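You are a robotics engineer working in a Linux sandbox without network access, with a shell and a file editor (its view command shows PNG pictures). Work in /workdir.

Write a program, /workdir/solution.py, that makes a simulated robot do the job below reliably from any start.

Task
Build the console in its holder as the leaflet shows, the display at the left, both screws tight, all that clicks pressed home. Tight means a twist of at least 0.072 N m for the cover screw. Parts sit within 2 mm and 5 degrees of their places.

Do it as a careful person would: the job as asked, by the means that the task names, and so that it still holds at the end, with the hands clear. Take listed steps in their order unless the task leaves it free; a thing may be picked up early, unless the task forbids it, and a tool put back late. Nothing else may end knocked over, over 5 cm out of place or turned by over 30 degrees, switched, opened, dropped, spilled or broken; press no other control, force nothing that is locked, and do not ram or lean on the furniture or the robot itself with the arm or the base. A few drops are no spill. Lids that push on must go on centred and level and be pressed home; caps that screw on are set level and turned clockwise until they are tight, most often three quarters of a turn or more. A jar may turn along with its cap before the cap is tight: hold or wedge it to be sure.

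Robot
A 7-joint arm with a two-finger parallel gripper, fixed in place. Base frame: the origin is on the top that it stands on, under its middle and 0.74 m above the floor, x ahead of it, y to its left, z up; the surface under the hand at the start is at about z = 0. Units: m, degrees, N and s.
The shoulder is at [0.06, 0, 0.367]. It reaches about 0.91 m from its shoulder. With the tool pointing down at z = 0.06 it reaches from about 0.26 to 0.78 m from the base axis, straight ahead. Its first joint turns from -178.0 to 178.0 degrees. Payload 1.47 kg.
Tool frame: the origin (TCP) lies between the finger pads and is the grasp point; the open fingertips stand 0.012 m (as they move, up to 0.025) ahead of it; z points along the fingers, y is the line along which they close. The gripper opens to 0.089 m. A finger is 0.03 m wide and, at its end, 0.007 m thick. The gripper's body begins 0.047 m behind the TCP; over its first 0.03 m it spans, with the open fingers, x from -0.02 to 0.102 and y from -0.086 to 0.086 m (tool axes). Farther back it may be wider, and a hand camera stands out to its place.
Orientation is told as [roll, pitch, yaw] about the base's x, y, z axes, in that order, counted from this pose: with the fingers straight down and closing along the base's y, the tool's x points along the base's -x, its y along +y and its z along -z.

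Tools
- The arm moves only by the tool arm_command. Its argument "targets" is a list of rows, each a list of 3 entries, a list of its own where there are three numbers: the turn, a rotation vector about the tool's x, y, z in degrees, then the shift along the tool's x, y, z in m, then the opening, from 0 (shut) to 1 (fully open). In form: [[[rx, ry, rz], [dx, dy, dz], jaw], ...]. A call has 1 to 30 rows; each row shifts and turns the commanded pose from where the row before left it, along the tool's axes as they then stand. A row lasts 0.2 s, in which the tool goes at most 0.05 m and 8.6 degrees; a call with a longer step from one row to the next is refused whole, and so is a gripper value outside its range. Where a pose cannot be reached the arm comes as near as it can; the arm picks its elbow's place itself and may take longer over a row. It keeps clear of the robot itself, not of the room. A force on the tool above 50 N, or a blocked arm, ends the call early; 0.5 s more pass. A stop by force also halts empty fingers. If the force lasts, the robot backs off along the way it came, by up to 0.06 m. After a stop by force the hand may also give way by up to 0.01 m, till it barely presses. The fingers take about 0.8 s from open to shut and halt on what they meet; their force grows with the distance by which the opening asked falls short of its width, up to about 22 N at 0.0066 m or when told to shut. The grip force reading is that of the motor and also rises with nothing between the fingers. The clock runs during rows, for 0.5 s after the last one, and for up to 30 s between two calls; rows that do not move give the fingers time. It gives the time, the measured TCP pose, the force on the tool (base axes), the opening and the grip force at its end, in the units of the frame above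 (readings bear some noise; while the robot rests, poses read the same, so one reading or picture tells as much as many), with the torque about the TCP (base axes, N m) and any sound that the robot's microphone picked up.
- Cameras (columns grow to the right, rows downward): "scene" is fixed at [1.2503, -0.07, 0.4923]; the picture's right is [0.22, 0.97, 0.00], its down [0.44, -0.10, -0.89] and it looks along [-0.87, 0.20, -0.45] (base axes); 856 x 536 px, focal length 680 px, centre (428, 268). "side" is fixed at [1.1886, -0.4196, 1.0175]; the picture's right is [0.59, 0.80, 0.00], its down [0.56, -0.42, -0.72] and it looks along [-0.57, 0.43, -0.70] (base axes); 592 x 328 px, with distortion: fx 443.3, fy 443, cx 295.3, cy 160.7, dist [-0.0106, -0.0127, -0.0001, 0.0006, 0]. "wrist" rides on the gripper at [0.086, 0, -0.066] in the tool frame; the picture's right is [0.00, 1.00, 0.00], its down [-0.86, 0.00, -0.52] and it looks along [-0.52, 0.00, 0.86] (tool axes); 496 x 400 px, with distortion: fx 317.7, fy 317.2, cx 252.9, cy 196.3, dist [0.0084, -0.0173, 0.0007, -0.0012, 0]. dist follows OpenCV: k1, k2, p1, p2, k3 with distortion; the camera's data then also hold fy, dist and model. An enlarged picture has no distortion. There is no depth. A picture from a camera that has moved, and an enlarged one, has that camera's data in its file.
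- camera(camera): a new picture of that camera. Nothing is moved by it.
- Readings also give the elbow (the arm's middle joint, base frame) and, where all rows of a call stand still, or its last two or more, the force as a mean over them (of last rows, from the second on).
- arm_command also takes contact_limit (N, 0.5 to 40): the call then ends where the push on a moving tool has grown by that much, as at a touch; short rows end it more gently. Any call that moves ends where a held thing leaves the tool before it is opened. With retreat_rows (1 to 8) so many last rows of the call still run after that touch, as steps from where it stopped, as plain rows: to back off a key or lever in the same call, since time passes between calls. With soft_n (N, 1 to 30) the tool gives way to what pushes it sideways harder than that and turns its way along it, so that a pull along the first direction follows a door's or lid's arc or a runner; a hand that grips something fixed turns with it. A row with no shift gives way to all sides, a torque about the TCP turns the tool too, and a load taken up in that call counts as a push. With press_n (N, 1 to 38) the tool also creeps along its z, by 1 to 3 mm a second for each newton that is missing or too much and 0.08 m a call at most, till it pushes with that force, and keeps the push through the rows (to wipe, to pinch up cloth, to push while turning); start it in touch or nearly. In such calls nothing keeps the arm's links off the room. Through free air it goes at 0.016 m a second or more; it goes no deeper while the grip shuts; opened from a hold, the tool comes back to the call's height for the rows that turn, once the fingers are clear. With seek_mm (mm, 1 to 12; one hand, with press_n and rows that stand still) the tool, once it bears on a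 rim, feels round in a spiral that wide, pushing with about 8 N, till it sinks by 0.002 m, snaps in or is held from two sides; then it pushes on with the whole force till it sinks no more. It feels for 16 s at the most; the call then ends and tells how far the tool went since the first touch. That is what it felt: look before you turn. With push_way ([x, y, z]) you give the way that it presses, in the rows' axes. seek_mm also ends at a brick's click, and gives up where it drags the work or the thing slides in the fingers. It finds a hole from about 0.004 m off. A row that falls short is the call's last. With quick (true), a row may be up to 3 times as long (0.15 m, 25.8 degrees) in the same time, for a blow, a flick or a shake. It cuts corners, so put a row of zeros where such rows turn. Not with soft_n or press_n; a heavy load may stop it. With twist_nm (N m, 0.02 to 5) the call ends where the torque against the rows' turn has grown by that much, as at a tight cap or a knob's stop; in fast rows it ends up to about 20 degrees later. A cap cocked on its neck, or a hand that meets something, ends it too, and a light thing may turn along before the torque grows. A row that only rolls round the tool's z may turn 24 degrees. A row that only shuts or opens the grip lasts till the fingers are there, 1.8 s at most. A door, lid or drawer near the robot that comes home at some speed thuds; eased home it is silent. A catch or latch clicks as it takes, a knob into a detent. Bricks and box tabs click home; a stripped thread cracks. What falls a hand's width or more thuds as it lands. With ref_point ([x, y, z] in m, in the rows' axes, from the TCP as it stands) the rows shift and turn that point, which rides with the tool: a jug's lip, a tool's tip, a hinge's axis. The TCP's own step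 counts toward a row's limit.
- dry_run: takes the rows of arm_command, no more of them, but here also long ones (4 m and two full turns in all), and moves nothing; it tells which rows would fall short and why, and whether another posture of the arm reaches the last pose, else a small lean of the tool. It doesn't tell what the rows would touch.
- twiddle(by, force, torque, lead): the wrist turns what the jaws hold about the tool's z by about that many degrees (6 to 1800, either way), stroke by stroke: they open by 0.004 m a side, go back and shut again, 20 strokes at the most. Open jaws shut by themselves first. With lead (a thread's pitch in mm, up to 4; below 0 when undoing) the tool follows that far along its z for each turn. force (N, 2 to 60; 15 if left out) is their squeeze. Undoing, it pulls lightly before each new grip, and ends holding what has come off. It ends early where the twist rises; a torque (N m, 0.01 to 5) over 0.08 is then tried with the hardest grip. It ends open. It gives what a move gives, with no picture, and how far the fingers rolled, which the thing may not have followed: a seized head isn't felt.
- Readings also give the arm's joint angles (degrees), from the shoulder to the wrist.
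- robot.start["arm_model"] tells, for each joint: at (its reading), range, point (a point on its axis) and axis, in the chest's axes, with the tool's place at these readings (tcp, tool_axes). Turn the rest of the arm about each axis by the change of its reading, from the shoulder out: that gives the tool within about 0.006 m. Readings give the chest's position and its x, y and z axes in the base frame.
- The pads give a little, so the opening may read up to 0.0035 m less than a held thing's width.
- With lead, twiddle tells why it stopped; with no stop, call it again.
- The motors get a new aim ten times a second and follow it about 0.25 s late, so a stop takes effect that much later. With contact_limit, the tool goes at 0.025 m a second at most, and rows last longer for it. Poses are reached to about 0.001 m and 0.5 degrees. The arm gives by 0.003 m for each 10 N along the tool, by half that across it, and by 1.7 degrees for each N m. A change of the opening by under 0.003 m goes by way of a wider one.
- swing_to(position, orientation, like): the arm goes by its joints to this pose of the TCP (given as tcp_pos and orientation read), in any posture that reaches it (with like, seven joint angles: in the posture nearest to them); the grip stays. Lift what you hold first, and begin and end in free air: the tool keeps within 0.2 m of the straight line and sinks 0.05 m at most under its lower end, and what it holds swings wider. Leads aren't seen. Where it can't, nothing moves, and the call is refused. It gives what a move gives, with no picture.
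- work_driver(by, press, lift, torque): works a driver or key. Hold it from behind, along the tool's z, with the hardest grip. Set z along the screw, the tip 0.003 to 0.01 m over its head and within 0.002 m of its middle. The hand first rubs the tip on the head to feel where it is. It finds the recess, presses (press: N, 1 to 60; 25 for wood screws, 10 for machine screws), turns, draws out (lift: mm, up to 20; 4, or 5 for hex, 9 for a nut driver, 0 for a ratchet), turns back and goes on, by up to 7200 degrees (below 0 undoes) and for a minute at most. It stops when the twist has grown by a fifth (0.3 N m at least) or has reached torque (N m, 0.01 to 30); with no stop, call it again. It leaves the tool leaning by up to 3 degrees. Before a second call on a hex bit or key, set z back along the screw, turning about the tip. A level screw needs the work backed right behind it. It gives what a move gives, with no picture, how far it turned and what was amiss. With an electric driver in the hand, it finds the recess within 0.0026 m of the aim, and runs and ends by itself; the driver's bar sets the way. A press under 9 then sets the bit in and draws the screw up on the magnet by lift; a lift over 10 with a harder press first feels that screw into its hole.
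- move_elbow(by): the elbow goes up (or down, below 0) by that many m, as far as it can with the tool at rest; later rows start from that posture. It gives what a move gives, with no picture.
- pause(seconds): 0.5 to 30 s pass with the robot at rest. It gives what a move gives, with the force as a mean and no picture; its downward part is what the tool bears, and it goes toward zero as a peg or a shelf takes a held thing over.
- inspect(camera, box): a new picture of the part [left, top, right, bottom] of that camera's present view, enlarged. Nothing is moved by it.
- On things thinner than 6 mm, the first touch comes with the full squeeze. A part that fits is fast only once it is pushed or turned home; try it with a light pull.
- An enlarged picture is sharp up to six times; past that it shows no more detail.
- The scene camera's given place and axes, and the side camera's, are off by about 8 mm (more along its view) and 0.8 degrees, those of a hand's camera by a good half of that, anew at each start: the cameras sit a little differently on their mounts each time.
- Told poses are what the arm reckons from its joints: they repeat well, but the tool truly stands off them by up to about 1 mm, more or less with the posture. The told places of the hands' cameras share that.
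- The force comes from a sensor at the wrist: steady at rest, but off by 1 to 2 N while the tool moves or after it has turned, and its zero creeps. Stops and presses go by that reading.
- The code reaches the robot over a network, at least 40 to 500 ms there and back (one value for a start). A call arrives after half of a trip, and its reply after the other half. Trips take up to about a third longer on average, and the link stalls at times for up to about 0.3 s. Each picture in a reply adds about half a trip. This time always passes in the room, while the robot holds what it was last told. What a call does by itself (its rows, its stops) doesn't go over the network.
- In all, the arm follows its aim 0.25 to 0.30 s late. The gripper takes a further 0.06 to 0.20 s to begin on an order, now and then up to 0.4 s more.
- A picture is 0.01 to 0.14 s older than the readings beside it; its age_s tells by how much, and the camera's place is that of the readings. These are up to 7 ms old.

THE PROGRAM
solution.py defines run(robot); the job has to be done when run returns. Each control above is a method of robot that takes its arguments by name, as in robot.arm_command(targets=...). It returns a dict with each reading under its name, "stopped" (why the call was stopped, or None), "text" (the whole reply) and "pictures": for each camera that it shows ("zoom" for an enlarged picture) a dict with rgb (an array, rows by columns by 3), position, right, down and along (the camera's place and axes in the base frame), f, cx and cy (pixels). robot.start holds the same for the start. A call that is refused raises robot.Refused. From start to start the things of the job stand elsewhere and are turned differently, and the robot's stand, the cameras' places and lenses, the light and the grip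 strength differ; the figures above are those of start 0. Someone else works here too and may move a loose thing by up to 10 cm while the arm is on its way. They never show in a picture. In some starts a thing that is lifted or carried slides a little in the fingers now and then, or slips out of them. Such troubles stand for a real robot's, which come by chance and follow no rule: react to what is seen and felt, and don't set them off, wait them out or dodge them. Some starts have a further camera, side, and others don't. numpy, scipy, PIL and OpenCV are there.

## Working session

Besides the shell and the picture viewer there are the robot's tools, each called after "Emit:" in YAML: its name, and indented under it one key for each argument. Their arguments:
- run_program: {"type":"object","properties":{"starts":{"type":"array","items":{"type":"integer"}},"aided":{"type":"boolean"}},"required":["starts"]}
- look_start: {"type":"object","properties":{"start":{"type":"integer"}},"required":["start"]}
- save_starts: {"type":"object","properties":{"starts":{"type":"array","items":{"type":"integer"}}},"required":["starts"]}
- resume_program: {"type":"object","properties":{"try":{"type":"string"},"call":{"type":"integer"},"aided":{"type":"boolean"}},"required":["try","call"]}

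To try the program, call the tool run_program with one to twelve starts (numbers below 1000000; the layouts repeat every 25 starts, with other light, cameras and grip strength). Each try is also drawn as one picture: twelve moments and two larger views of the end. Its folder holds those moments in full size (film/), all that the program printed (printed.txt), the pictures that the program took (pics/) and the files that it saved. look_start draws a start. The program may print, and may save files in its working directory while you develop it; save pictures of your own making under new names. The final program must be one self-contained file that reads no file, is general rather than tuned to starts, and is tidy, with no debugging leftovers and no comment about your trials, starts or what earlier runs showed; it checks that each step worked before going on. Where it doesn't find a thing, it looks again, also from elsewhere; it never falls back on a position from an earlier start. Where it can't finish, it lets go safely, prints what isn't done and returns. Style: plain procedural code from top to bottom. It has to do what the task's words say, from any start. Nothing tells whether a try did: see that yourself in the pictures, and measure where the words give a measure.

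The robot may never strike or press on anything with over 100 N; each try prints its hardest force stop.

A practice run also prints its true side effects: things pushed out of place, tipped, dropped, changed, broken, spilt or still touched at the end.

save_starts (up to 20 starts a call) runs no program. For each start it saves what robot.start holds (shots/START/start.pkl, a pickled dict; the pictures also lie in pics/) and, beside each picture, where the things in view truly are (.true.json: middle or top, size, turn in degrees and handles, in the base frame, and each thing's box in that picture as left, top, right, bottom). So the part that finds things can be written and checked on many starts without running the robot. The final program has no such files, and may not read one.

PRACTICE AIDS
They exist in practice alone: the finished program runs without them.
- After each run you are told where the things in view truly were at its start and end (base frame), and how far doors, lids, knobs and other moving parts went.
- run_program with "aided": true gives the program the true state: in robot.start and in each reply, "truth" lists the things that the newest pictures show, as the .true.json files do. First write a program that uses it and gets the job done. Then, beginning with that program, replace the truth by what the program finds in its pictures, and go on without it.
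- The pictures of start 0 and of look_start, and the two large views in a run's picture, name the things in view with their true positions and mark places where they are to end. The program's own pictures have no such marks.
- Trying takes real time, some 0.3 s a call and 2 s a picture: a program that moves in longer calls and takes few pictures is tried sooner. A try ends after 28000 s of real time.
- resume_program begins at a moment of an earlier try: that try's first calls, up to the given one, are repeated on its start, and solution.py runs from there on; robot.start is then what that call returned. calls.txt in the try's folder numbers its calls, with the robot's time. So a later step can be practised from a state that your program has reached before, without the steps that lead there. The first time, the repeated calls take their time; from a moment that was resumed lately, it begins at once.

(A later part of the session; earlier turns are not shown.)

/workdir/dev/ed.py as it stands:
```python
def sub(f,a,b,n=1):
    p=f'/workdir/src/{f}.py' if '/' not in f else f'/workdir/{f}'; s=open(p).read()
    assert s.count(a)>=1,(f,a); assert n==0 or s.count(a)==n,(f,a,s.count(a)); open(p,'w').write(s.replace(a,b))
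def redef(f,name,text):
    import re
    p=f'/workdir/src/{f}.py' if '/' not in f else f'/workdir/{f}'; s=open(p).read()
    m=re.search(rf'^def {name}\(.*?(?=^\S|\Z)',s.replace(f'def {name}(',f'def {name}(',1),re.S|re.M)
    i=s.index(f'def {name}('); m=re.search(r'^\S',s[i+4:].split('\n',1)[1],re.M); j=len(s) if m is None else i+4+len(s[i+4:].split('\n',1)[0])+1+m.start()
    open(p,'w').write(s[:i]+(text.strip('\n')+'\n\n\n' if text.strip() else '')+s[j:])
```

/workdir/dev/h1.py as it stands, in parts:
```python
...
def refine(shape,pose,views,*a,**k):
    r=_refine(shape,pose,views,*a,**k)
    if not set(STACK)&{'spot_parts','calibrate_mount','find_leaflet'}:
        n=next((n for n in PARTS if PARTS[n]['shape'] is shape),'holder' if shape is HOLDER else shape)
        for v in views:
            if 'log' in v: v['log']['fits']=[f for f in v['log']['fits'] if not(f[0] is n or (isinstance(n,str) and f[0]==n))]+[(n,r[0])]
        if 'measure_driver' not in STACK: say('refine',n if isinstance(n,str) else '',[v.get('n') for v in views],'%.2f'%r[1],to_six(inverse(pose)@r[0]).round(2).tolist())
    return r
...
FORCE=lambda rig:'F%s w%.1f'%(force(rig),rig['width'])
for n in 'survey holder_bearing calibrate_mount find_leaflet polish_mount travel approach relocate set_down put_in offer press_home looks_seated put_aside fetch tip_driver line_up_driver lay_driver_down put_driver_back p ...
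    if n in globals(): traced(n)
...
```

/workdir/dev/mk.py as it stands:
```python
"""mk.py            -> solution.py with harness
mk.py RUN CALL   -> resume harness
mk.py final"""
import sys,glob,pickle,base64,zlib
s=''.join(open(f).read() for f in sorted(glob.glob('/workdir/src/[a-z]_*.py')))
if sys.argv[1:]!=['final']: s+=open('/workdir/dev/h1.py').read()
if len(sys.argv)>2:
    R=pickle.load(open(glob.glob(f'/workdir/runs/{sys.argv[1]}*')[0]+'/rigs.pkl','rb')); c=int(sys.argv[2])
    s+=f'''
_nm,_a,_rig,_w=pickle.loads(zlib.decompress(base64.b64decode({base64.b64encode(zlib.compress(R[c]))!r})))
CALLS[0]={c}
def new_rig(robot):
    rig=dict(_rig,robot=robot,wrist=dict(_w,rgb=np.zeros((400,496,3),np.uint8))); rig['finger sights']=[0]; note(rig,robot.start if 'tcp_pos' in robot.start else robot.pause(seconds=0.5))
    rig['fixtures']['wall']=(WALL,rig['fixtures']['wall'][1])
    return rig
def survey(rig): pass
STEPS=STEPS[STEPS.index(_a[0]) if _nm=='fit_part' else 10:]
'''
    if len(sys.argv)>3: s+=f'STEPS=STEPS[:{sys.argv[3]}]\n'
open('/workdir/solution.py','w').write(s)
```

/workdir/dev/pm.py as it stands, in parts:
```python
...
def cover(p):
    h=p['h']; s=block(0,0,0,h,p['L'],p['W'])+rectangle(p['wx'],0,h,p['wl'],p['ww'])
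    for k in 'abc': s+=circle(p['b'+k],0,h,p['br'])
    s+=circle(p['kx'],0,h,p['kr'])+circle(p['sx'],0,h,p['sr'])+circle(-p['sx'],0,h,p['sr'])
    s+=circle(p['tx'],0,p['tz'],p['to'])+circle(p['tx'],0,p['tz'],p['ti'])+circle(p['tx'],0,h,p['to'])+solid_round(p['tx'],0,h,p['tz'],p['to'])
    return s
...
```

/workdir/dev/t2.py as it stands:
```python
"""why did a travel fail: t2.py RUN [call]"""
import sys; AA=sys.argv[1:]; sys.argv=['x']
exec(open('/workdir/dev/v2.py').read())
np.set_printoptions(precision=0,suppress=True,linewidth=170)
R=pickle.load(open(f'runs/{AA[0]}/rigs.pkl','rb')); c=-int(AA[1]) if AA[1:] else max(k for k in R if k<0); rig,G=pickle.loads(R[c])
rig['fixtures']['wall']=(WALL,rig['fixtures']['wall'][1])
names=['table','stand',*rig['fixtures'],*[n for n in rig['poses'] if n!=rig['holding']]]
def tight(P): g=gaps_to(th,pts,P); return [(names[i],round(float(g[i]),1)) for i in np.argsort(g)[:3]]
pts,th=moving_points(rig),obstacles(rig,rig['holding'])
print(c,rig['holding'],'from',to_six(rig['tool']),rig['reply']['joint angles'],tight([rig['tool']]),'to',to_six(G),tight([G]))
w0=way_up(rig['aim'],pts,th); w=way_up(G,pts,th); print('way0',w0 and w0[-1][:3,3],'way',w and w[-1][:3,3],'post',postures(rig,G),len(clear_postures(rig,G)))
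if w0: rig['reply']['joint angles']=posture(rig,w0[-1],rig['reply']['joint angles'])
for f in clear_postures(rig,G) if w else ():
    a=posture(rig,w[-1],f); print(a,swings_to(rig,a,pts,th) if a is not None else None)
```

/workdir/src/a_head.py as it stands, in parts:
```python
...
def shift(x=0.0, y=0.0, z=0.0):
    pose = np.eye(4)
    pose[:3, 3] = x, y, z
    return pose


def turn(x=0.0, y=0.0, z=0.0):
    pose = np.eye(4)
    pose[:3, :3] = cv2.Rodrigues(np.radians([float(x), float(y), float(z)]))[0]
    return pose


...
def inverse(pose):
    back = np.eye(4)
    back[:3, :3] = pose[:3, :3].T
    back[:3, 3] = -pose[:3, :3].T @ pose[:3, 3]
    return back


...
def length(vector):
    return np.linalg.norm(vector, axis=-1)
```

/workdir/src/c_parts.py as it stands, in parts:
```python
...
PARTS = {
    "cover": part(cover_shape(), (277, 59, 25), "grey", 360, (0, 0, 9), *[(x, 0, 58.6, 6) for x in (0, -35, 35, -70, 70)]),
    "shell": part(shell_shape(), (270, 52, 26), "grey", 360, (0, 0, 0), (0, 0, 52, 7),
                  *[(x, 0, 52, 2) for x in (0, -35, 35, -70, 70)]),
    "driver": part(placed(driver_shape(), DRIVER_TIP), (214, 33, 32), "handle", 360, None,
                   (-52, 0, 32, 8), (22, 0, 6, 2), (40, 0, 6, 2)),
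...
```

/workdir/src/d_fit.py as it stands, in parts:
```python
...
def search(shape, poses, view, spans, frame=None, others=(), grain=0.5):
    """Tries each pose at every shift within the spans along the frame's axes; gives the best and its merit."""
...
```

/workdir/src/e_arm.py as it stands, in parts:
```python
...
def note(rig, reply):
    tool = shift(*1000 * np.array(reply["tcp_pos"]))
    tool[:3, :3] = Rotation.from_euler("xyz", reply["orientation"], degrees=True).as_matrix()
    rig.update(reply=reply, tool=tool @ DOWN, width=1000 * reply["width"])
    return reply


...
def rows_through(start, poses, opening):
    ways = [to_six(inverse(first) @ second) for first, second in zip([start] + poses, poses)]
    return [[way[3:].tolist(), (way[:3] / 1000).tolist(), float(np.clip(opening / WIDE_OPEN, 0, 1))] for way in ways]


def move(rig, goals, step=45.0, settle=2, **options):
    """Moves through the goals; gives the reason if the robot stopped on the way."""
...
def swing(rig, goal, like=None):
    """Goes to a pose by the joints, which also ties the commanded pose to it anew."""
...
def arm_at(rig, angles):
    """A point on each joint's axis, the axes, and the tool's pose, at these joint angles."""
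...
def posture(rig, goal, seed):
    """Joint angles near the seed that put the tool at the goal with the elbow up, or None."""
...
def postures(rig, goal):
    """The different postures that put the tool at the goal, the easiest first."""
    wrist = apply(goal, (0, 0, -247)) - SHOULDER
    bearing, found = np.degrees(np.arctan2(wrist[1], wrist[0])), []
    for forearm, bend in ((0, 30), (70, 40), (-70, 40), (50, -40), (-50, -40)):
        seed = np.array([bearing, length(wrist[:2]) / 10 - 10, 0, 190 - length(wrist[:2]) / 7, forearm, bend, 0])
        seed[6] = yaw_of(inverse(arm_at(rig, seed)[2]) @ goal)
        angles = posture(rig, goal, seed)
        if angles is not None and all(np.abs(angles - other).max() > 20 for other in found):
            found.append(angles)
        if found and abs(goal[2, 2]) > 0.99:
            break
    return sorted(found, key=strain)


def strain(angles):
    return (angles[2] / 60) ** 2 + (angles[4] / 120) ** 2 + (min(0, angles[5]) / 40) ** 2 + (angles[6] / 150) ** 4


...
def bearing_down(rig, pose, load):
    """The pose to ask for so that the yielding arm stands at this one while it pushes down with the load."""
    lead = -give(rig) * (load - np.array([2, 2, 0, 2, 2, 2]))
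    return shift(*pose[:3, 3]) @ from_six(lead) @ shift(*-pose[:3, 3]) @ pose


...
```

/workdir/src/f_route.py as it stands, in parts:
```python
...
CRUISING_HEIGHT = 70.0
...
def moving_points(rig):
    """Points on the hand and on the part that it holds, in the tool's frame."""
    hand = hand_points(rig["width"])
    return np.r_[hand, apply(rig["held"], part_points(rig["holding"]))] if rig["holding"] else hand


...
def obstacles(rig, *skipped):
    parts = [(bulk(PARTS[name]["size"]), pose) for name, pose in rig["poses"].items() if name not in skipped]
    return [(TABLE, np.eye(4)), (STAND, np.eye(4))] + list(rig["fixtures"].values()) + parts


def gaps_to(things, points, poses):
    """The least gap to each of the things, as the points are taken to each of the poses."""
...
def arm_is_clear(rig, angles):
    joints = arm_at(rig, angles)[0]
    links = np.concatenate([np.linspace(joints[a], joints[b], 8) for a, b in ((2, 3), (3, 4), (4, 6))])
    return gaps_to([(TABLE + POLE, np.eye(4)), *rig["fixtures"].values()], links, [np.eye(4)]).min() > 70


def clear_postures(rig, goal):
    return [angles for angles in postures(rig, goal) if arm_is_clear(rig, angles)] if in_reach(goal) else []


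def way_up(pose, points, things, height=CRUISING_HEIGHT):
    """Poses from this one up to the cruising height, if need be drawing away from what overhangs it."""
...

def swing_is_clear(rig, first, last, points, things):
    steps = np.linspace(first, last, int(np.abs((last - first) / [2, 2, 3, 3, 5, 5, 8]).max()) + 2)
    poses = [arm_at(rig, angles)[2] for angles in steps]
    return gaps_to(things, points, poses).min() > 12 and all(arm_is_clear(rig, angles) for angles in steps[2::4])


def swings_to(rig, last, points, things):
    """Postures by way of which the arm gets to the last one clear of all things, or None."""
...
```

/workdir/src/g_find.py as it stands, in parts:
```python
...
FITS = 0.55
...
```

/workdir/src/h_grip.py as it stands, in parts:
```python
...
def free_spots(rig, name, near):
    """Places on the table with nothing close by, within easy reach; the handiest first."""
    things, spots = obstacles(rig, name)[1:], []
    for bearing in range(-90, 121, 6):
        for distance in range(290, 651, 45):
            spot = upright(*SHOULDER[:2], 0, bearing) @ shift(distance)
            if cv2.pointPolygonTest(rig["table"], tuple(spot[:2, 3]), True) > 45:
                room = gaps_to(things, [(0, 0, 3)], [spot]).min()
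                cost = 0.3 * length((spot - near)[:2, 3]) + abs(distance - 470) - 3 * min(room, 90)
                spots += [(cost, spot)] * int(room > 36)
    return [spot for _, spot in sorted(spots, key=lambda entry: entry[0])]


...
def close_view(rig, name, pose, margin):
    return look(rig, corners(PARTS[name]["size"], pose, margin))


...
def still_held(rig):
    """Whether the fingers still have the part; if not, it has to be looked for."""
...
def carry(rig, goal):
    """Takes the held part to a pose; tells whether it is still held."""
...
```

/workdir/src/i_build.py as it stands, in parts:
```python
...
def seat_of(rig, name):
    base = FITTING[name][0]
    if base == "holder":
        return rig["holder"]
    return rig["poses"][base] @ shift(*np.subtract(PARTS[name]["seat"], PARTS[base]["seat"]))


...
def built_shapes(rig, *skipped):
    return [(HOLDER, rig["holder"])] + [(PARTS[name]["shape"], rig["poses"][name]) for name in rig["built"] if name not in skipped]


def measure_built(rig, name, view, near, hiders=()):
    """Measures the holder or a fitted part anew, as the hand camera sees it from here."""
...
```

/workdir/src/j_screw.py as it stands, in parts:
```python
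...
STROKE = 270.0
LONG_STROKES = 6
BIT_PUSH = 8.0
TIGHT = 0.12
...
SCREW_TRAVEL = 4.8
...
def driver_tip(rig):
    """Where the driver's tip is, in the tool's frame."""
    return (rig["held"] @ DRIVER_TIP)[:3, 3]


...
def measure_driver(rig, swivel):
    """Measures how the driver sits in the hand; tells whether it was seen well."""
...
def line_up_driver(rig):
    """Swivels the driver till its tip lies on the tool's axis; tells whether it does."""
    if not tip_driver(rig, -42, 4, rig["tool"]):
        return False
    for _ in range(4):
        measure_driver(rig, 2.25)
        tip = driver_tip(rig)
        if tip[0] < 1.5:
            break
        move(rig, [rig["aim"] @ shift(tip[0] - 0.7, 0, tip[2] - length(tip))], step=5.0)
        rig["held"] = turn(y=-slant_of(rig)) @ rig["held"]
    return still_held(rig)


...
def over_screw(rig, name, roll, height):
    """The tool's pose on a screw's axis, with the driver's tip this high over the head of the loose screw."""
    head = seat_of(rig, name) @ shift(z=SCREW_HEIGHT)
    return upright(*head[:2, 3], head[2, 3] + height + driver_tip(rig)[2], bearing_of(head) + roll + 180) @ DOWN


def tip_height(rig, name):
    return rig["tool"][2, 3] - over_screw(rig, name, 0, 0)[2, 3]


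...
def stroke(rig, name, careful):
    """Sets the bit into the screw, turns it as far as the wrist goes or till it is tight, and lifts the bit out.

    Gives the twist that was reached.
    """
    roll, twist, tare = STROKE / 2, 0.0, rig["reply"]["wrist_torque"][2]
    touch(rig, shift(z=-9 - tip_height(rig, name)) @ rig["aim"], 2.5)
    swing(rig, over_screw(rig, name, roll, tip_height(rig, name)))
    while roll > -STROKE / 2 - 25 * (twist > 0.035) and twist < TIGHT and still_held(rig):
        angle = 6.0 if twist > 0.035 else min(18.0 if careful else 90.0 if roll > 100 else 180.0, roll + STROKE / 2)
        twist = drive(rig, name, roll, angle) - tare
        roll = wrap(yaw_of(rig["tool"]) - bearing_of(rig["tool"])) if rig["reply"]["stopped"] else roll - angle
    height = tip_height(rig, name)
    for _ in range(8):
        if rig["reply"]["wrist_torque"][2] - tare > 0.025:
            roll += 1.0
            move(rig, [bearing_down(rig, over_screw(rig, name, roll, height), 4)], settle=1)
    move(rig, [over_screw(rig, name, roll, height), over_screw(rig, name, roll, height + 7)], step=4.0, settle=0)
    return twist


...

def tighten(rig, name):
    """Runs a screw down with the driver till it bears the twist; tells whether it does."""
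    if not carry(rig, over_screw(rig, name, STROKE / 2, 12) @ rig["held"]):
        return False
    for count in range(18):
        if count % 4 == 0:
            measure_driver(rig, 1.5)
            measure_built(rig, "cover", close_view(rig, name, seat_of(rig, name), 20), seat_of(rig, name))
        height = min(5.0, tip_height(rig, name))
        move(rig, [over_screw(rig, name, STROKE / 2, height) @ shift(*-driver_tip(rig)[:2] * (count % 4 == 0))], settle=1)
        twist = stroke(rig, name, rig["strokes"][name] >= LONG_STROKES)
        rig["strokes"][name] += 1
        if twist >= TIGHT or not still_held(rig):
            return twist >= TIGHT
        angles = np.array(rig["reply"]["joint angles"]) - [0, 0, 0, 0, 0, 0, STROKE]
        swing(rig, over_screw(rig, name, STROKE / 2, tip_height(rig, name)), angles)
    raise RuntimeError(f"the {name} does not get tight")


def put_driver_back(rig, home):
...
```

```bash
cd /workdir; python - <<'E'
exec(open('/workdir/dev/ed.py').read())
sub('e_arm','((0, 30), (70, 40), (-70, 40), (50, -40), (-50, -40))','((0, 30), (70, 40), (-70, 40), (0, -30))')
sub('e_arm','if angles is not None and all(','if angles is not None and strain(angles) < 5 and all(')
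redef('e_arm','touch','''
def touch(rig, goal, limit=3.0, step=3.0):
    """Goes on to the goal slowly, along the fingers, and stops where the tool meets something."""
    stopped = move(rig, [goal], step=step, settle=0, contact_limit=limit)
    rig["aim"] = goal @ shift(z=(inverse(goal) @ rig["aim"])[2, 3])
    return stopped
''')
sub('f_route','links, [np.eye(4)]).min() > 70','links, [np.eye(4)]).min() > 60')
redef('f_route','swing_is_clear','''
def swing_is_clear(rig, first, last, points, things):
    steps = np.linspace(first, last, int(np.abs((last - first) / [2, 2, 3, 3, 5, 5, 8]).max()) + 2)
    return gaps_to(things, points, [arm_at(rig, angles)[2] for angles in steps[1:]]).min() > 12
''')
redef('f_route','rise','''
def rise(rig, height=CRUISING_HEIGHT):
    """Takes the hand up till it and what it holds are that high."""
    way = way_up(rig["aim"], moving_points(rig), obstacles(rig, rig["holding"]), height)
    way = way or [rig["aim"], shift(z=20) @ rig["aim"] @ shift(z=-50)]
    if length((way[-1] - way[0])[:3, 3]) > 8:
        move(rig, way[1:], step=30.0, settle=0)
''')
redef('f_route','travel','''
def cross_to(rig, goal, last, points, things):
    """Swings the arm to the goal, in that posture; tells whether it got there."""
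    stops = None if last is None else swings_to(rig, last, points, things)
    try:
        for angles in stops or ():
            first = np.array(rig["reply"]["joint angles"])
            for part in np.linspace(first, angles, int(np.abs(angles - first)[:6].max() / 70) + 2)[1:]:
                if swing(rig, goal if np.allclose(part, last) else arm_at(rig, part)[2], part):
                    return False
    except rig["robot"].Refused:
        return False
    return stops is not None


def travel(rig, goal):
    """Takes the hand and what it holds to a pose: up, across by the joints, and down. Tells whether it got there."""
    points, things, finals = moving_points(rig), obstacles(rig, rig["holding"]), clear_postures(rig, goal)
    for height in (CRUISING_HEIGHT, 150.0, 230.0):
        way = way_up(goal, points, things, height)
        for final in finals if way else ():
            rise(rig, height)
            if cross_to(rig, way[-1], posture(rig, way[-1], final), points, things):
                return not move(rig, way[-2::-1], step=30.0, settle=1) and length((rig["tool"] - goal)[:3, 3]) < 4
            if rig["reply"]["stopped"]:
                return False
    return False
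''')
sub('h_grip','range(-90, 121, 6)','range(-90, 97, 6)')
sub('j_screw','''        if tip[0] < 1.5:
            break
        move(rig, [rig["aim"] @ shift(tip[0] - 0.7, 0,''','''        if tip[0] < 0:
            break
        move(rig, [rig["aim"] @ shift(tip[0] + 1.5, 0,''')
sub('j_screw','''@ rig["aim"], 2.5)''','''@ rig["aim"], 2.0, 1.0)''')
sub('j_screw','''    move(rig, [over_screw(rig, name, roll, height), over_screw(rig, name, roll, height + 7)], step=4.0, settle=0)
''','''    move(rig, [over_screw(rig, name, roll, height), over_screw(rig, name, roll, height + 7)], step=4.0, settle=1)
    roll_through(rig, [rig["aim"] @ turn(z=-part) for part in np.linspace(0, STROKE / 2 - roll, 15)[1:]])
''')
redef('j_screw','drive','''
def roll_through(rig, poses, **options):
    reply = note(rig, rig["robot"].arm_command(targets=rows_through(rig["aim"], poses, 0), **options))
    rig["aim"] = rig["tool"] if reply["stopped"] else poses[-1]


def drive(rig, name, roll, angle):
    """Turns the bit clockwise from this roll while pushing on it; gives the twist that it then bears."""
    height = tip_height(rig, name)
    turned = np.r_[0, np.linspace(2, angle - 2, int(angle / 12) + 2), angle, angle]
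    poses = [bearing_down(rig, over_screw(rig, name, roll - part, height - part / 450), BIT_PUSH) for part in turned]
    roll_through(rig, poses, **({"twist_nm": 0.3} if angle > 30 else {}))
    return rig["reply"]["wrist_torque"][2]
''')
redef('j_screw','tighten','''
def tighten(rig, name):
    """Runs a screw down with the driver till its head is down and it bears the twist; tells whether it does."""
    if not carry(rig, over_screw(rig, name, STROKE / 2, 12) @ rig["held"]):
        return False
    for count in range(18):
        start = over_screw(rig, name, STROKE / 2, min(5.0, tip_height(rig, name)))
        swing(rig, start, postures(rig, start)[0])
        if count % 4 == 0:
            measure_driver(rig, 1.5)
            measure_built(rig, "cover", close_view(rig, name, seat_of(rig, name), 20), seat_of(rig, name))
            start = over_screw(rig, name, STROKE / 2, min(3.0, tip_height(rig, name)))
            move(rig, [start @ shift(*-driver_tip(rig)[:2])], settle=1)
        twist = stroke(rig, name, rig["strokes"][name] >= LONG_STROKES)
        rig["strokes"][name] += 1
        if not still_held(rig) or (twist >= TIGHT and not stands_proud(rig, name)):
            return still_held(rig)
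    raise RuntimeError(f"the {name} does not get tight")
''')
redef('j_screw','screw_sunk','''
def stands_proud(rig, name):
    """Whether a screw is seen to stand higher than where its head bears on the cover."""
    shape, down, others = PARTS[name]["shape"], seat_of(rig, name) @ shift(z=-SCREW_TRAVEL), built_shapes(rig, name)
    view = close_view(rig, name, down, 14)
    measure_built(rig, "cover", view, down)
    down = seat_of(rig, name) @ shift(z=-SCREW_TRAVEL)
    pose = search(shape, [down @ shift(z=2)], view, (0, 0, 4.5), others=others, grain=0.2)[0]
    pose, share = refine(shape, pose, [view], (0.05, 0.05, 1, 0.01, 0.01, 0.01), others=others)
    return share > FITS + 0.1 and pose[2, 3] > down[2, 3] + SCREW_TRAVEL / 2
''')
sub('dev/h1.py','screw_sunk','stands_proud')
E
python dev/mk.py
```

```text
(no output)
```

Emit:
run_program:
  starts: [0,4,10,15,5,6,23,9]

```text
start 0: the program ran to its end; ended at 505 s after 432 calls; force stops 0; side effects: none; picture: runs/030_start0/film.png
truly, at the start (base frame, m): console shell middle [0.235, 0.291, 0.013], turned -93.0 degrees; display board middle [0.158, 0.011, 0.008], turned 71.0 degrees; key board middle [0.357, -0.049, 0.017], turned 45.0 degrees; console cover middle [0.538, 0.21, 0.013], turned -4.0 degrees; green button middle [0.707, 0.077, 0.011], turned -99.0 degrees; yellow button middle [0.581, -0.098, 0.011], turned 97.0 degrees; red button middle [0.587, 0.298, 0.011], turned 78.0 degrees; cover screw middle [0.798, 0.135, 0.017], turned 0.0 degrees; cover screw middle [0.72, 0.155, 0.009], turned -165.0 degrees; beeper middle [0.442, 0.045, 0.008], turned -129.0 degrees; display window middle [0.066, 0.275, 0.005], turned -83.0 degrees; speed knob middle [0.763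, 0.082, 0.008], turned 44.0 degrees; safety tag middle [0.583, 0.006, 0.012], turned 49.0 degrees
truly, at the end (base frame, m): console shell middle [0.47, 0.1, 0.021], turned 0.0 degrees; display board middle [0.401, 0.1, 0.023], turned 0.0 degrees; key board middle [0.506, 0.1, 0.032], turned 0.0 degrees; console cover middle [0.469, 0.099, 0.03], turned 0.0 degrees; green button middle [0.47, 0.1, 0.033], turned -99.0 degrees; yellow button middle [0.491, 0.1, 0.033], turned 112.0 degrees; red button middle [0.512, 0.1, 0.033], turned 48.0 degrees; cover screw middle [0.346, 0.1, 0.037], turned -16.0 degrees; cover screw middle [0.594, 0.1, 0.037], turned 180.0 degrees; beeper middle [0.573, 0.1, 0.019], turned 140.0 degrees; display window middle [0.066, 0.275, 0.005], turned -83.0 degrees; speed knob middle [0.763, 0.082, 0.008], turned 44.0 degrees; safety tag middle [0.559, 0.044, 0.012], turned 28.0 degrees; cross screwdriver middle [0.312, 0.293, 0.015], turned -24.0 degrees; console leaflet middle [0.516, 0.465, 0.133], turned -2.0 degrees
Stopped because the arm found no way to carry the driver. Not done: tightening the screws, window, knob, safety tag.
calls 432 time 504 cpu 38 odd 13

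start 4: the program ran to its end; ended at 1074 s after 761 calls; force stops 0; side effects: none; picture: runs/030_start4/film.png
truly, at the start (base frame, m): console shell middle [0.467, -0.379, 0.013], turned 128.0 degrees; display board middle [0.605, -0.015, 0.008], turned 110.0 degrees; key board middle [0.8, -0.288, 0.017], turned 102.0 degrees; console cover middle [0.263, -0.049, 0.013], turned 131.0 degrees; green button middle [0.394, 0.078, 0.011], turned -153.0 degrees; yellow button middle [0.407, -0.179, 0.011], turned 17.0 degrees; red button middle [0.312, 0.124, 0.011], turned 56.0 degrees; cover screw middle [0.299, 0.09, 0.009], turned 173.0 degrees; cover screw middle [0.341, 0.18, 0.009], turned 145.0 degrees; beeper middle [0.669, -0.447, 0.008], turned 24.0 degrees; display window middle [0.607, -0.316, 0.005], turned -171.0 degrees; speed knob middle [0.49, 0.038, 0.008], turned -144.0 degrees; safety tag middle [0.519, 0.145, 0.012], turned 132.0 degrees; console leaflet middle [0.192, -0.346, 0.133], turned 133.0 degrees; cross screwdriver middle [0.191, -0.135, 0.015], turned -40.0 degrees
truly, at the end (base frame, m): console shell middle [0.446, -0.092, 0.021], turned 135.0 degrees; display board middle [0.493, -0.139, 0.023], turned 135.0 degrees; key board middle [0.421, -0.066, 0.032], turned 135.0 degrees; console cover middle [0.446, -0.091, 0.029], turned 135.0 degrees; green button middle [0.446, -0.092, 0.033], turned 147.0 degrees; yellow button middle [0.431, -0.077, 0.033], turned 2.0 degrees; red button middle [0.416, -0.062, 0.033], turned -34.0 degrees; cover screw middle [0.358, -0.004, 0.032], turned 62.0 degrees; beeper middle [0.373, -0.019, 0.019], turned 9.0 degrees; display window middle [0.494, -0.139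, 0.039], turned 135.0 degrees; speed knob middle [0.398, -0.044, 0.046], turned 171.0 degrees; safety tag middle [0.375, -0.02, 0.049], turned 135.0 degrees; cross screwdriver middle [0.191, -0.136, 0.015], turned -40.0 degrees; console leaflet middle [0.192, -0.346, 0.133], turned 133.0 degrees
The console is built.
calls 761 time 1074 cpu 40 odd 0

start 10: the program ran to its end; ended at 552 s after 431 calls; force stops 0; side effects: none; picture: runs/030_start10/film.png
truly, at the start (base frame, m): console shell middle [0.748, -0.188, 0.013], turned -13.0 degrees; display board middle [0.571, 0.066, 0.008], turned 1.0 degrees; key board middle [0.691, -0.029, 0.017], turned -174.0 degrees; console cover middle [0.21, -0.209, 0.013], turned 177.0 degrees; green button middle [0.143, -0.084, 0.011], turned -94.0 degrees; yellow button middle [0.272, 0.021, 0.011], turned -33.0 degrees; red button middle [0.46, -0.234, 0.011], turned 107.0 degrees; cover screw middle [0.233, -0.13, 0.009], turned -9.0 degrees; cover screw middle [0.068, -0.135, 0.017], turned 180.0 degrees; beeper middle [0.752, -0.079, 0.008], turned 143.0 degrees; display window middle [0.847, -0.051, 0.005], turned -134.0 degrees; speed knob middle [0.466, -0.296, 0.008], turned -63.0 degrees; safety tag middle [0.446, -0.007, 0.012], turned -94.0 degrees; console leaflet middle [0.446, -0.462, 0.133], turned -179.0 degrees
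truly, at the end (base frame, m): console shell middle [0.43, -0.1, 0.021], turned 180.0 degrees; display board middle [0.498, -0.1, 0.023], turned 180.0 degrees; key board middle [0.395, -0.1, 0.032], turned 180.0 degrees; console cover middle [0.43, -0.1, 0.03], turned 180.0 degrees; green button middle [0.431, -0.101, 0.033], turned -19.0 degrees; yellow button middle [0.41, -0.1, 0.033], turned -34.0 degrees; red button middle [0.389, -0.1, 0.033], turned 136.0 degrees; cover screw middle [0.554, -0.1, 0.037], turned 21.0 degrees; cover screw middle [0.068, -0.135, 0.017], turned 180.0 degrees; beeper middle [0.327, -0.1, 0.019], turned 53.0 degrees; display window middle [0.847, -0.051, 0.005], turned -134.0 degrees; speed knob middle [0.466, -0.296, 0.008], turned -63.0 degrees; safety tag middle [0.446, -0.007, 0.012], turned -94.0 degrees; console leaflet middle [0.446, -0.462, 0.133], turned -179.0 degrees; cross screwdriver middle [0.132, -0.3, 0.015], turned -11.0 degrees
Stopped because the right screw could not be picked up. Not done: right screw, tightening the screws, window, knob, safety tag.
calls 431 time 552 cpu 40 odd 10

start 15: the program ran to its end; ended at 464 s after 316 calls; force stops 0; side effects: none; picture: runs/030_start15/film.png
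truly, at the start (base frame, m): console shell middle [0.659, -0.23, 0.013], turned -177.0 degrees; display board middle [0.522, 0.088, 0.008], turned -68.0 degrees; key board middle [0.705, -0.129, 0.017], turned -178.0 degrees; console cover middle [0.28, -0.218, 0.013], turned 179.0 degrees; green button middle [0.253, -0.153, 0.011], turned 97.0 degrees; yellow button middle [0.349, -0.283, 0.011], turned -7.0 degrees; red button middle [0.504, -0.017, 0.011], turned -24.0 degrees; cover screw middle [0.152, -0.135, 0.017], turned 180.0 degrees; cover screw middle [0.118, -0.135, 0.017], turned 180.0 degrees; beeper middle [0.644, -0.3, 0.008], turned -107.0 degrees; display window middle [0.798, -0.331, 0.005], turned -82.0 degrees; speed knob middle [0.593, -0.157, 0.008], turned -96.0 degrees; safety tag middle [0.463, -0.008, 0.012], turned -171.0 degrees; cross screwdriver middle [0.216, -0.286, 0.015], turned 2.0 degrees; console leaflet middle [0.5, -0.457, 0.133], turned 179.0 degrees
truly, at the end (base frame, m): console shell middle [0.481, -0.1, 0.021], turned 180.0 degrees; display board middle [0.549, -0.099, 0.023], turned -180.0 degrees; key board middle [0.445, -0.099, 0.032], turned 180.0 degrees; console cover middle [0.481, -0.1, 0.03], turned -180.0 degrees; green button middle [0.481, -0.099, 0.033], turned 141.0 degrees; yellow button middle [0.46, -0.099, 0.033], turned -7.0 degrees; red button middle [0.439, -0.099, 0.033], turned -24.0 degrees; cover screw middle [0.605, -0.1, 0.037], turned -122.0 degrees; cover screw middle [0.118, -0.135, 0.017], turned 180.0 degrees; beeper middle [0.378, -0.1, 0.019], turned -78.0 degrees; display window middle [0.798, -0.331, 0.005], turned -82.0 degrees; speed knob middle [0.593, -0.157, 0.008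], turned -96.0 degrees; safety tag middle [0.463, -0.008, 0.012], turned -171.0 degrees; console leaflet middle [0.5, -0.457, 0.133], turned 179.0 degrees; cross screwdriver middle [0.216, -0.286, 0.015], turned 2.0 degrees
Stopped because the right screw could not be picked up. Not done: right screw, tightening the screws, window, knob, safety tag.
calls 316 time 464 cpu 29 odd 9

start 5: the program ran to its end; ended at 1527 s after 1003 calls; force stops 0; side effects: none; picture: runs/030_start5/film.png
truly, at the start (base frame, m): console shell middle [0.634, -0.317, 0.013], turned -175.0 degrees; display board middle [0.766, -0.015, 0.008], turned -109.0 degrees; key board middle [0.767, -0.133, 0.017], turned 176.0 degrees; console cover middle [0.275, -0.248, 0.013], turned 180.0 degrees; green button middle [0.53, -0.253, 0.011], turned 8.0 degrees; yellow button middle [0.412, -0.305, 0.011], turned 96.0 degrees; red button middle [0.568, -0.244, 0.011], turned 162.0 degrees; cover screw middle [0.224, -0.146, 0.009], turned -51.0 degrees; cover screw middle [0.334, -0.085, 0.009], turned 168.0 degrees; beeper middle [0.561, 0.001, 0.008], turned 82.0 degrees; display window middle [0.873, -0.058, 0.005], turned 82.0 degrees; speed knob middle [0.397, -0.004, 0.008], turned 120.0 degrees; safety tag middle [0.448, -0.249, 0.012], turned 139.0 degrees
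truly, at the end (base frame, m): console shell middle [0.48, -0.15, 0.021], turned 180.0 degrees; display board middle [0.548, -0.15, 0.023], turned 180.0 degrees; key board middle [0.444, -0.15, 0.032], turned 179.0 degrees; console cover middle [0.48, -0.15, 0.029], turned 180.0 degrees; green button middle [0.48, -0.151, 0.033], turned 8.0 degrees; yellow button middle [0.459, -0.15, 0.033], turned -173.0 degrees; red button middle [0.438, -0.15, 0.033], turned -169.0 degrees; cover screw middle [0.356, -0.15, 0.032], turned -137.0 degrees; cover screw middle [0.604, -0.151, 0.032], turned 162.0 degrees; beeper middle [0.377, -0.15, 0.019], turned 79.0 degrees; display window middle [0.548, -0.15, 0.039], turned 0.0 degrees; speed knob middle [0.397, -0.004, 0.008], turned 120.0 degrees; safety tag middle [0.448, -0.249, 0.012], turned 139.0 degrees; console leaflet middle [0.482, -0.52, 0.133], turned -179.0 degrees
Stopped because the knob was not found. Not done: knob, safety tag.
calls 1003 time 1520 cpu 71 odd 9

start 6: the program ran to its end; ended at 1066 s after 739 calls; force stops 0; side effects: none; picture: runs/030_start6/film.png
truly, at the start (base frame, m): console shell middle [0.496, 0.113, 0.013], turned -49.0 degrees; display board middle [0.374, 0.086, 0.008], turned -148.0 degrees; key board middle [0.316, -0.144, 0.017], turned 52.0 degrees; console cover middle [0.664, -0.171, 0.013], turned -46.0 degrees; green button middle [0.52, -0.01, 0.011], turned 104.0 degrees; yellow button middle [0.625, -0.366, 0.011], turned 89.0 degrees; red button middle [0.641, -0.008, 0.011], turned 169.0 degrees; cover screw middle [0.591, -0.393, 0.009], turned -158.0 degrees; cover screw middle [0.465, -0.388, 0.009], turned -86.0 degrees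; beeper middle [0.333, 0.194, 0.008], turned 140.0 degrees; display window middle [0.199, 0.029, 0.005], turned 5.0 degrees; speed knob middle [0.606, -0.271, 0.008], turned -59.0 degrees; safety tag middle [0.382, -0.184, 0.012], turned -33.0 degrees
truly, at the end (base frame, m): console shell middle [0.473, -0.12, 0.021], turned -45.0 degrees; display board middle [0.425, -0.072, 0.023], turned -45.0 degrees; key board middle [0.498, -0.146, 0.032], turned -45.0 degrees; console cover middle [0.473, -0.12, 0.029], turned -45.0 degrees; green button middle [0.472, -0.12, 0.033], turned 59.0 degrees; yellow button middle [0.487, -0.135, 0.033], turned 89.0 degrees; red button middle [0.502, -0.15, 0.033], turned 154.0 degrees; cover screw middle [0.561, -0.208, 0.032], turned 173.0 degrees; display window middle [0.425, -0.072, 0.039], turned -45.0 degrees; speed knob middle [0.52, -0.168, 0.046], turned -74.0 degrees; safety tag middle [0.545, -0.192, 0.049], turned -45.0 degrees; cross screwdriver middle [0.74, -0.108, 0.015], turned 136.0 degrees; console leaflet middle [0.813, 0.047, 0.133], turned -49.0 degrees
The console is built.
calls 739 time 1066 cpu 37 odd 3

start 23: the program ran to its end; ended at 594 s after 623 calls; force stops 0; side effects: none; picture: runs/030_start23/film.png
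truly, at the start (base frame, m): console shell middle [0.658, -0.31, 0.013], turned 175.0 degrees; display board middle [0.845, -0.118, 0.008], turned -101.0 degrees; key board middle [0.538, 0.007, 0.017], turned 73.0 degrees; console cover middle [0.242, -0.266, 0.013], turned -176.0 degrees; green button middle [0.302, -0.126, 0.011], turned -39.0 degrees; yellow button middle [0.203, -0.02, 0.011], turned 86.0 degrees; red button middle [0.332, -0.028, 0.011], turned 98.0 degrees; cover screw middle [0.152, -0.185, 0.017], turned 180.0 degrees; cover screw middle [0.176, -0.098, 0.009], turned -48.0 degrees; beeper middle [0.445, -0.246, 0.008], turned -163.0 degrees; display window middle [0.769, -0.134, 0.005], turned 65.0 degrees; speed knob middle [0.449, -0.074, 0.008], turned -104.0 degrees; safety tag middle [0.214, -0.196, 0.012], turned -34.0 degrees
truly, at the end (base frame, m): console shell middle [0.48, -0.15, 0.021], turned 180.0 degrees; display board middle [0.549, -0.15, 0.023], turned 180.0 degrees; key board middle [0.444, -0.15, 0.032], turned 180.0 degrees; console cover middle [0.48, -0.15, 0.03], turned 180.0 degrees; green button middle [0.48, -0.15, 0.033], turned -39.0 degrees; yellow button middle [0.459, -0.15, 0.033], turned 101.0 degrees; red button middle [0.438, -0.15, 0.033], turned 98.0 degrees; cover screw middle [0.056, -0.461, 0.003], turned -179.0 degrees; cover screw middle [0.604, -0.15, 0.037], turned -3.0 degrees; beeper middle [0.377, -0.15, 0.019], turned -132.0 degrees; display window middle [0.769, -0.134, 0.005], turned 65.0 degrees; speed knob middle [0.449, -0.074, 0.008], turned -104.0 degrees; safety tag middle [0.214, -0.196, 0.012], turned -34.0 degrees; console leaflet middle [0.418, -0.505, 0.133], turned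 179.0 degrees
Stopped because the right screw was not found. Not done: right screw, tightening the screws, window, knob, safety tag.
calls 623 time 592 cpu 59 odd 0

start 9: the program ran to its end; ended at 926 s after 649 calls; force stops 0; side effects: none; picture: runs/030_start9/film.png
truly, at the start (base frame, m): console shell middle [0.5, 0.089, 0.013], turned -44.0 degrees; display board middle [0.324, -0.152, 0.008], turned 100.0 degrees; key board middle [0.22, 0.036, 0.017], turned -1.0 degrees; console cover middle [0.704, -0.193, 0.013], turned -44.0 degrees; green button middle [0.597, -0.294, 0.011], turned -48.0 degrees; yellow button middle [0.662, -0.251, 0.011], turned -152.0 degrees; red button middle [0.56, -0.098, 0.011], turned 150.0 degrees; cover screw middle [0.73, -0.328, 0.017], turned -45.0 degrees; cover screw middle [0.754, -0.352, 0.017], turned -45.0 degrees; beeper middle [0.239, 0.229, 0.008], turned -138.0 degrees; display window middle [0.284, 0.177, 0.005], turned 179.0 degrees; speed knob middle [0.521, -0.053, 0.008], turned -156.0 degrees; safety tag middle [0.507, -0.274, 0.012], turned 34.0 degrees; console leaflet middle [0.654, 0.18, 0.133], turned -42.0 degrees; cross screwdriver middle [0.813, -0.142, 0.015], turned 156.0 degrees
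truly, at the end (base frame, m): console shell middle [0.473, -0.12, 0.021], turned -45.0 degrees; display board middle [0.425, -0.072, 0.023], turned -45.0 degrees; key board middle [0.499, -0.145, 0.032], turned -45.0 degrees; console cover middle [0.473, -0.12, 0.029], turned -45.0 degrees; green button middle [0.473, -0.12, 0.033], turned -63.0 degrees; yellow button middle [0.488, -0.135, 0.033], turned -167.0 degrees; red button middle [0.503, -0.15, 0.033], turned 150.0 degrees; cover screw middle [0.561, -0.208, 0.032], turned -73.0 degrees; beeper middle [0.546, -0.193, 0.019], turned 80.0 degrees; display window middle [0.284, 0.177, 0.005], turned 179.0 degrees; speed knob middle [0.521, -0.053, 0.008], turned -156.0 degrees; safety tag middle [0.507, -0.274, 0.012], turned 34.0 degrees; cross screwdriver middle [0.327, -0.272, 0.015], turned -85.0 degrees
Stopped because the arm found no way to carry the driver. Not done: tightening the screws, window, knob, safety tag.
calls 649 time 926 cpu 35 odd 12
```

```bash
cd /workdir; for s in 0 9 10 15 5 6; do echo == $s; grep -m4 -B2 '!' runs/030_start$s/trace.txt | cut -c1-190; done; for s in 0 9 10 15; do python dev/t2.py 030_start$s; done
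```

```text
== 0
 102  113.5       set_down  <489.4 -191.2 0.0 y11.0 t0.0>
 102  113.5         travel  <492.1 -203.9 48.6 y100.9 t56.1>
 106  118.6           !REFUSED swing_to it found no way there; nothing moved
 108  119.9           !REFUSED swing_to it found no way there; nothing moved
 110  121.3           !REFUSED swing_to it found no way there; nothing moved
 110  121.3         travel -> False
 110  121.3         !travel failed -102 [18.6, 29.1, -45.7, 96.8, -131.1, -42.8, -10.6] <613.8 -76.6 281.4 y136.8 t29.5>
== 9
 622  896.6       tipping_site  58.0 (-0.302 23.0) <811.5 -140.2 -0.0 y155.1 t0.0> -> <409.3 -314.5 0.0 y-12.0 t58.0>
 622  896.6       travel  <266.7 -284.2 117.2 y-12.0 t58.0>
 626  901.6         !REFUSED swing_to it found no way there; nothing moved
 628  903.3         !REFUSED swing_to it found no way there; nothing moved
 630  904.6         !REFUSED swing_to it found no way there; nothing moved
 630  904.6       travel -> False
 630  904.6       !travel failed -622 [-68.3, -3.9, 12.9, 122.0, -7.2, 31.6, -99.3] <372.4 -466.7 394.6 y46.2 t30.7>
== 10
  46   35.3   refine holder [6] 0.94 [-0.22, -0.01, 0.1, -0.06, 0.13, -0.01]
  46   35.3   travel  <250.2 -97.8 84.6 y-0.1 t0.0> -> False
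  46   35.3   !travel failed -46 [-11.4, 31.3, 0.3, 119.0, -0.1, 29.9, -10.7] <560.1 -98.1 84.2 y-0.3 t0.1>
--
 220  270.5       set_down  <109.1 -467.4 0.0 y51.5 t0.0>
 220  270.5         travel  <115.7 -459.1 53.8 y-128.6 t48.0>
 224  275.9           !REFUSED swing_to it found no way there; nothing moved
--
 424  539.5         approach  right screw <68.4 -135.8 8.0 y0.1 t0.0> <-0.0 -13.4 38.6 y90.0 t56.0>
 424  539.5           travel  <68.5 -179.2 127.2 y90.1 t56.0> -> False
 424  539.5           !travel failed -424 [-11.5, 17.1, -1.3, 134.7, 0.0, 27.8, -12.4] <493.1 -99.1 120.2 y-0.3 t0.6>
--
 425  541.3         approach  right screw <68.4 -135.8 8.0 y0.1 t0.0> <-0.0 -13.4 38.6 y90.0 t56.0>
 425  541.3           travel  <68.5 -179.2 127.2 y90.1 t56.0> -> False
 425  541.3           !travel failed -425 [-11.5, 17.1, -1.3, 134.7, 0.0, 27.8, -12.4] <493.1 -99.1 120.2 y-0.3 t0.6>
== 15
 264  380.3       set_down  <157.7 -459.7 0.0 y37.9 t0.0>
 264  380.3         travel  <166.0 -448.7 55.9 y-127.0 t56.0>
 269  390.0           !REFUSED swing_to it found no way there; nothing moved
--
 309  451.5         approach  right screw <117.7 -135.1 8.0 y0.1 t0.0> <-3.5 -12.9 38.6 y75.0 t56.0>
 309  451.5           travel  <106.5 -177.0 127.2 y75.1 t56.0> -> False
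 309  451.5           !travel failed -309 [-11.5, 24.3, -0.1, 122.9, -0.2, 32.8, -11.2] <545.5 -100.1 120.0 y-0.3 t0.1>
--
 310  453.2         approach  right screw <117.7 -135.1 8.0 y0.1 t0.0> <-3.5 -12.9 38.6 y75.0 t56.0>
 310  453.2           travel  <106.5 -177.0 127.2 y75.1 t56.0> -> False
 310  453.2           !travel failed -310 [-11.5, 24.3, -0.1, 122.9, -0.2, 32.8, -11.2] <545.5 -100.1 120.0 y-0.3 t0.1>
--
 311  454.9         approach  right screw <117.7 -135.1 8.0 y0.1 t0.0> <-3.5 -12.9 38.6 y75.0 t56.0>
 311  454.9           travel  <106.5 -177.0 127.2 y75.1 t56.0> -> False
 311  454.9           !travel failed -311 [-11.5, 24.3, -0.1, 122.9, -0.2, 32.8, -11.2] <545.5 -100.1 120.0 y-0.3 t0.1>
== 5
 114  167.7       set_down  <519.7 97.7 0.0 y-161.7 t0.0>
 114  167.7         travel  <489.6 87.7 62.6 y18.5 t0.2>
 116  171.1           !STOP swing_to the held thing left the tool; the commanded pose is now the measured one
 116  171.1         travel -> False
 116  171.1         !travel failed -114 [-10.8, 59.2, -0.5, 62.1, 0.6, 58.9, -6.9] <733.8 -131.8 113.3 y-4.5 t0.2>
--
 404  611.2     stroke  left screw False
 406  614.7       drive  left screw 135.0 90.0
 407  617.6         !STOP arm_command stopped in row 10: the torque grew by the amount asked; the commanded pose is now the measured one
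 407  617.6       drive -> -0.02 F[-0.7  0.8 -1.4] w31.6 z216.7
 407  617.6       drive  left screw 61.0 180.0
 408  619.8         !STOP arm_command stopped in row 5: the torque grew by the amount asked; the commanded pose is now the measured one
== 6
 330  396.9       tipping_site  -42 (24.3 4) <560.5 -0.7 25.8 y121.7 t58.0> -> <527.4 49.1 0.0 y-54.0 t42.0>
 330  396.9       travel  <558.2 6.7 189.4 y-54.0 t42.0>
 332  398.4         !REFUSED swing_to it found no way there; nothing moved
--
 368  463.8     stroke  left screw False
 370  466.9       drive  left screw 135.0 90.0
 371  470.7         !STOP arm_command stopped in row 12: the torque grew by the amount asked; the commanded pose is now the measured one
--
 386  500.9     stroke  left screw False
 388  503.8       drive  left screw 135.0 90.0
 389  507.9         !STOP arm_command stopped in row 12: the torque grew by the amount asked; the commanded pose is now the measured one
-102 display board from [ 170.    7.   29.  -20. -123.  -11.] [6.8, 66.6, -20.9, 120.2, -151.0, -58.6, -23.4] [('table', -1.6), ('stand', 13.7), ('key board', 22.6)] to [ 492. -204.   49.  -83. -100.  -44.] [('table', 18.0), ('yellow button', 75.2), ('key board', 131.7)]
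way0 [209.  10. 101.] way [ 492. -204.  101.] post [array([ -45.,   64.,    6.,   75.,   26.,   89., -153.])] 1
[ -44.   57.    5.   78.   28.   92. -152.] [array([   5.,   33.,  -17.,  128., -167.,  -78.,   -6.]), array([ -43.,   44.,    2.,   80.,   30.,  103., -148.]), array([ -44.,   57.,    5.,   78.,   28.,   92., -152.])]
-622 driver from [ 561. -209.  213.  100.  149.   -0.] [-21.3, 21.1, -1.5, 109.0, 0.6, 49.8, -135.2] [('cover', -6.6), ('shell', 1.1), ('right screw', 1.7)] to [ 267. -284.  117.  152.  -16.   84.] [('table', 19.2), ('stand', 70.3), ('safety tag', 73.0)]
way0 [ 561. -209.  249.] way [ 267. -284.  168.] post [array([-97.,  45.,  -1., 154., -75., -62., -21.])] 1
[-96.  33.  -2. 157. -81. -60. -11.] [array([ -23.,   15.,    0.,  102.,    0.,   62., -135.]), array([-97.,  20.,  -2., 158., -88., -59.,   2.]), array([-96.,  33.,  -2., 157., -81., -60., -11.])]
-46 None from [ 560.  -98.   84. -180.    0.    0.] [-11.4, 31.3, 0.3, 119.0, -0.1, 29.9, -10.7] [('holder', 58.6), ('table', 71.2), ('leaflet', 175.1)] to [250. -98.  85. 180.  -0.   0.] [('holder', 59.1), ('stand', 60.7), ('table', 71.7)]
way0 [560. -98.  85.] way [ 286. -116.   85.] post [] 0
-309 None from [ 546. -100.  120.  180.   -0.    0.] [-11.5, 24.3, -0.1, 122.9, -0.2, 32.8, -11.2] [('key board', 48.0), ('left screw', 49.1), ('green button', 51.0)] to [ 107. -177.  127. -107.  -82.  -57.] [('stand', 19.9), ('right screw', 75.2), ('driver', 82.9)]
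way0 [ 545. -100.  120.] way [ 107. -177.  127.] post [] 0
```

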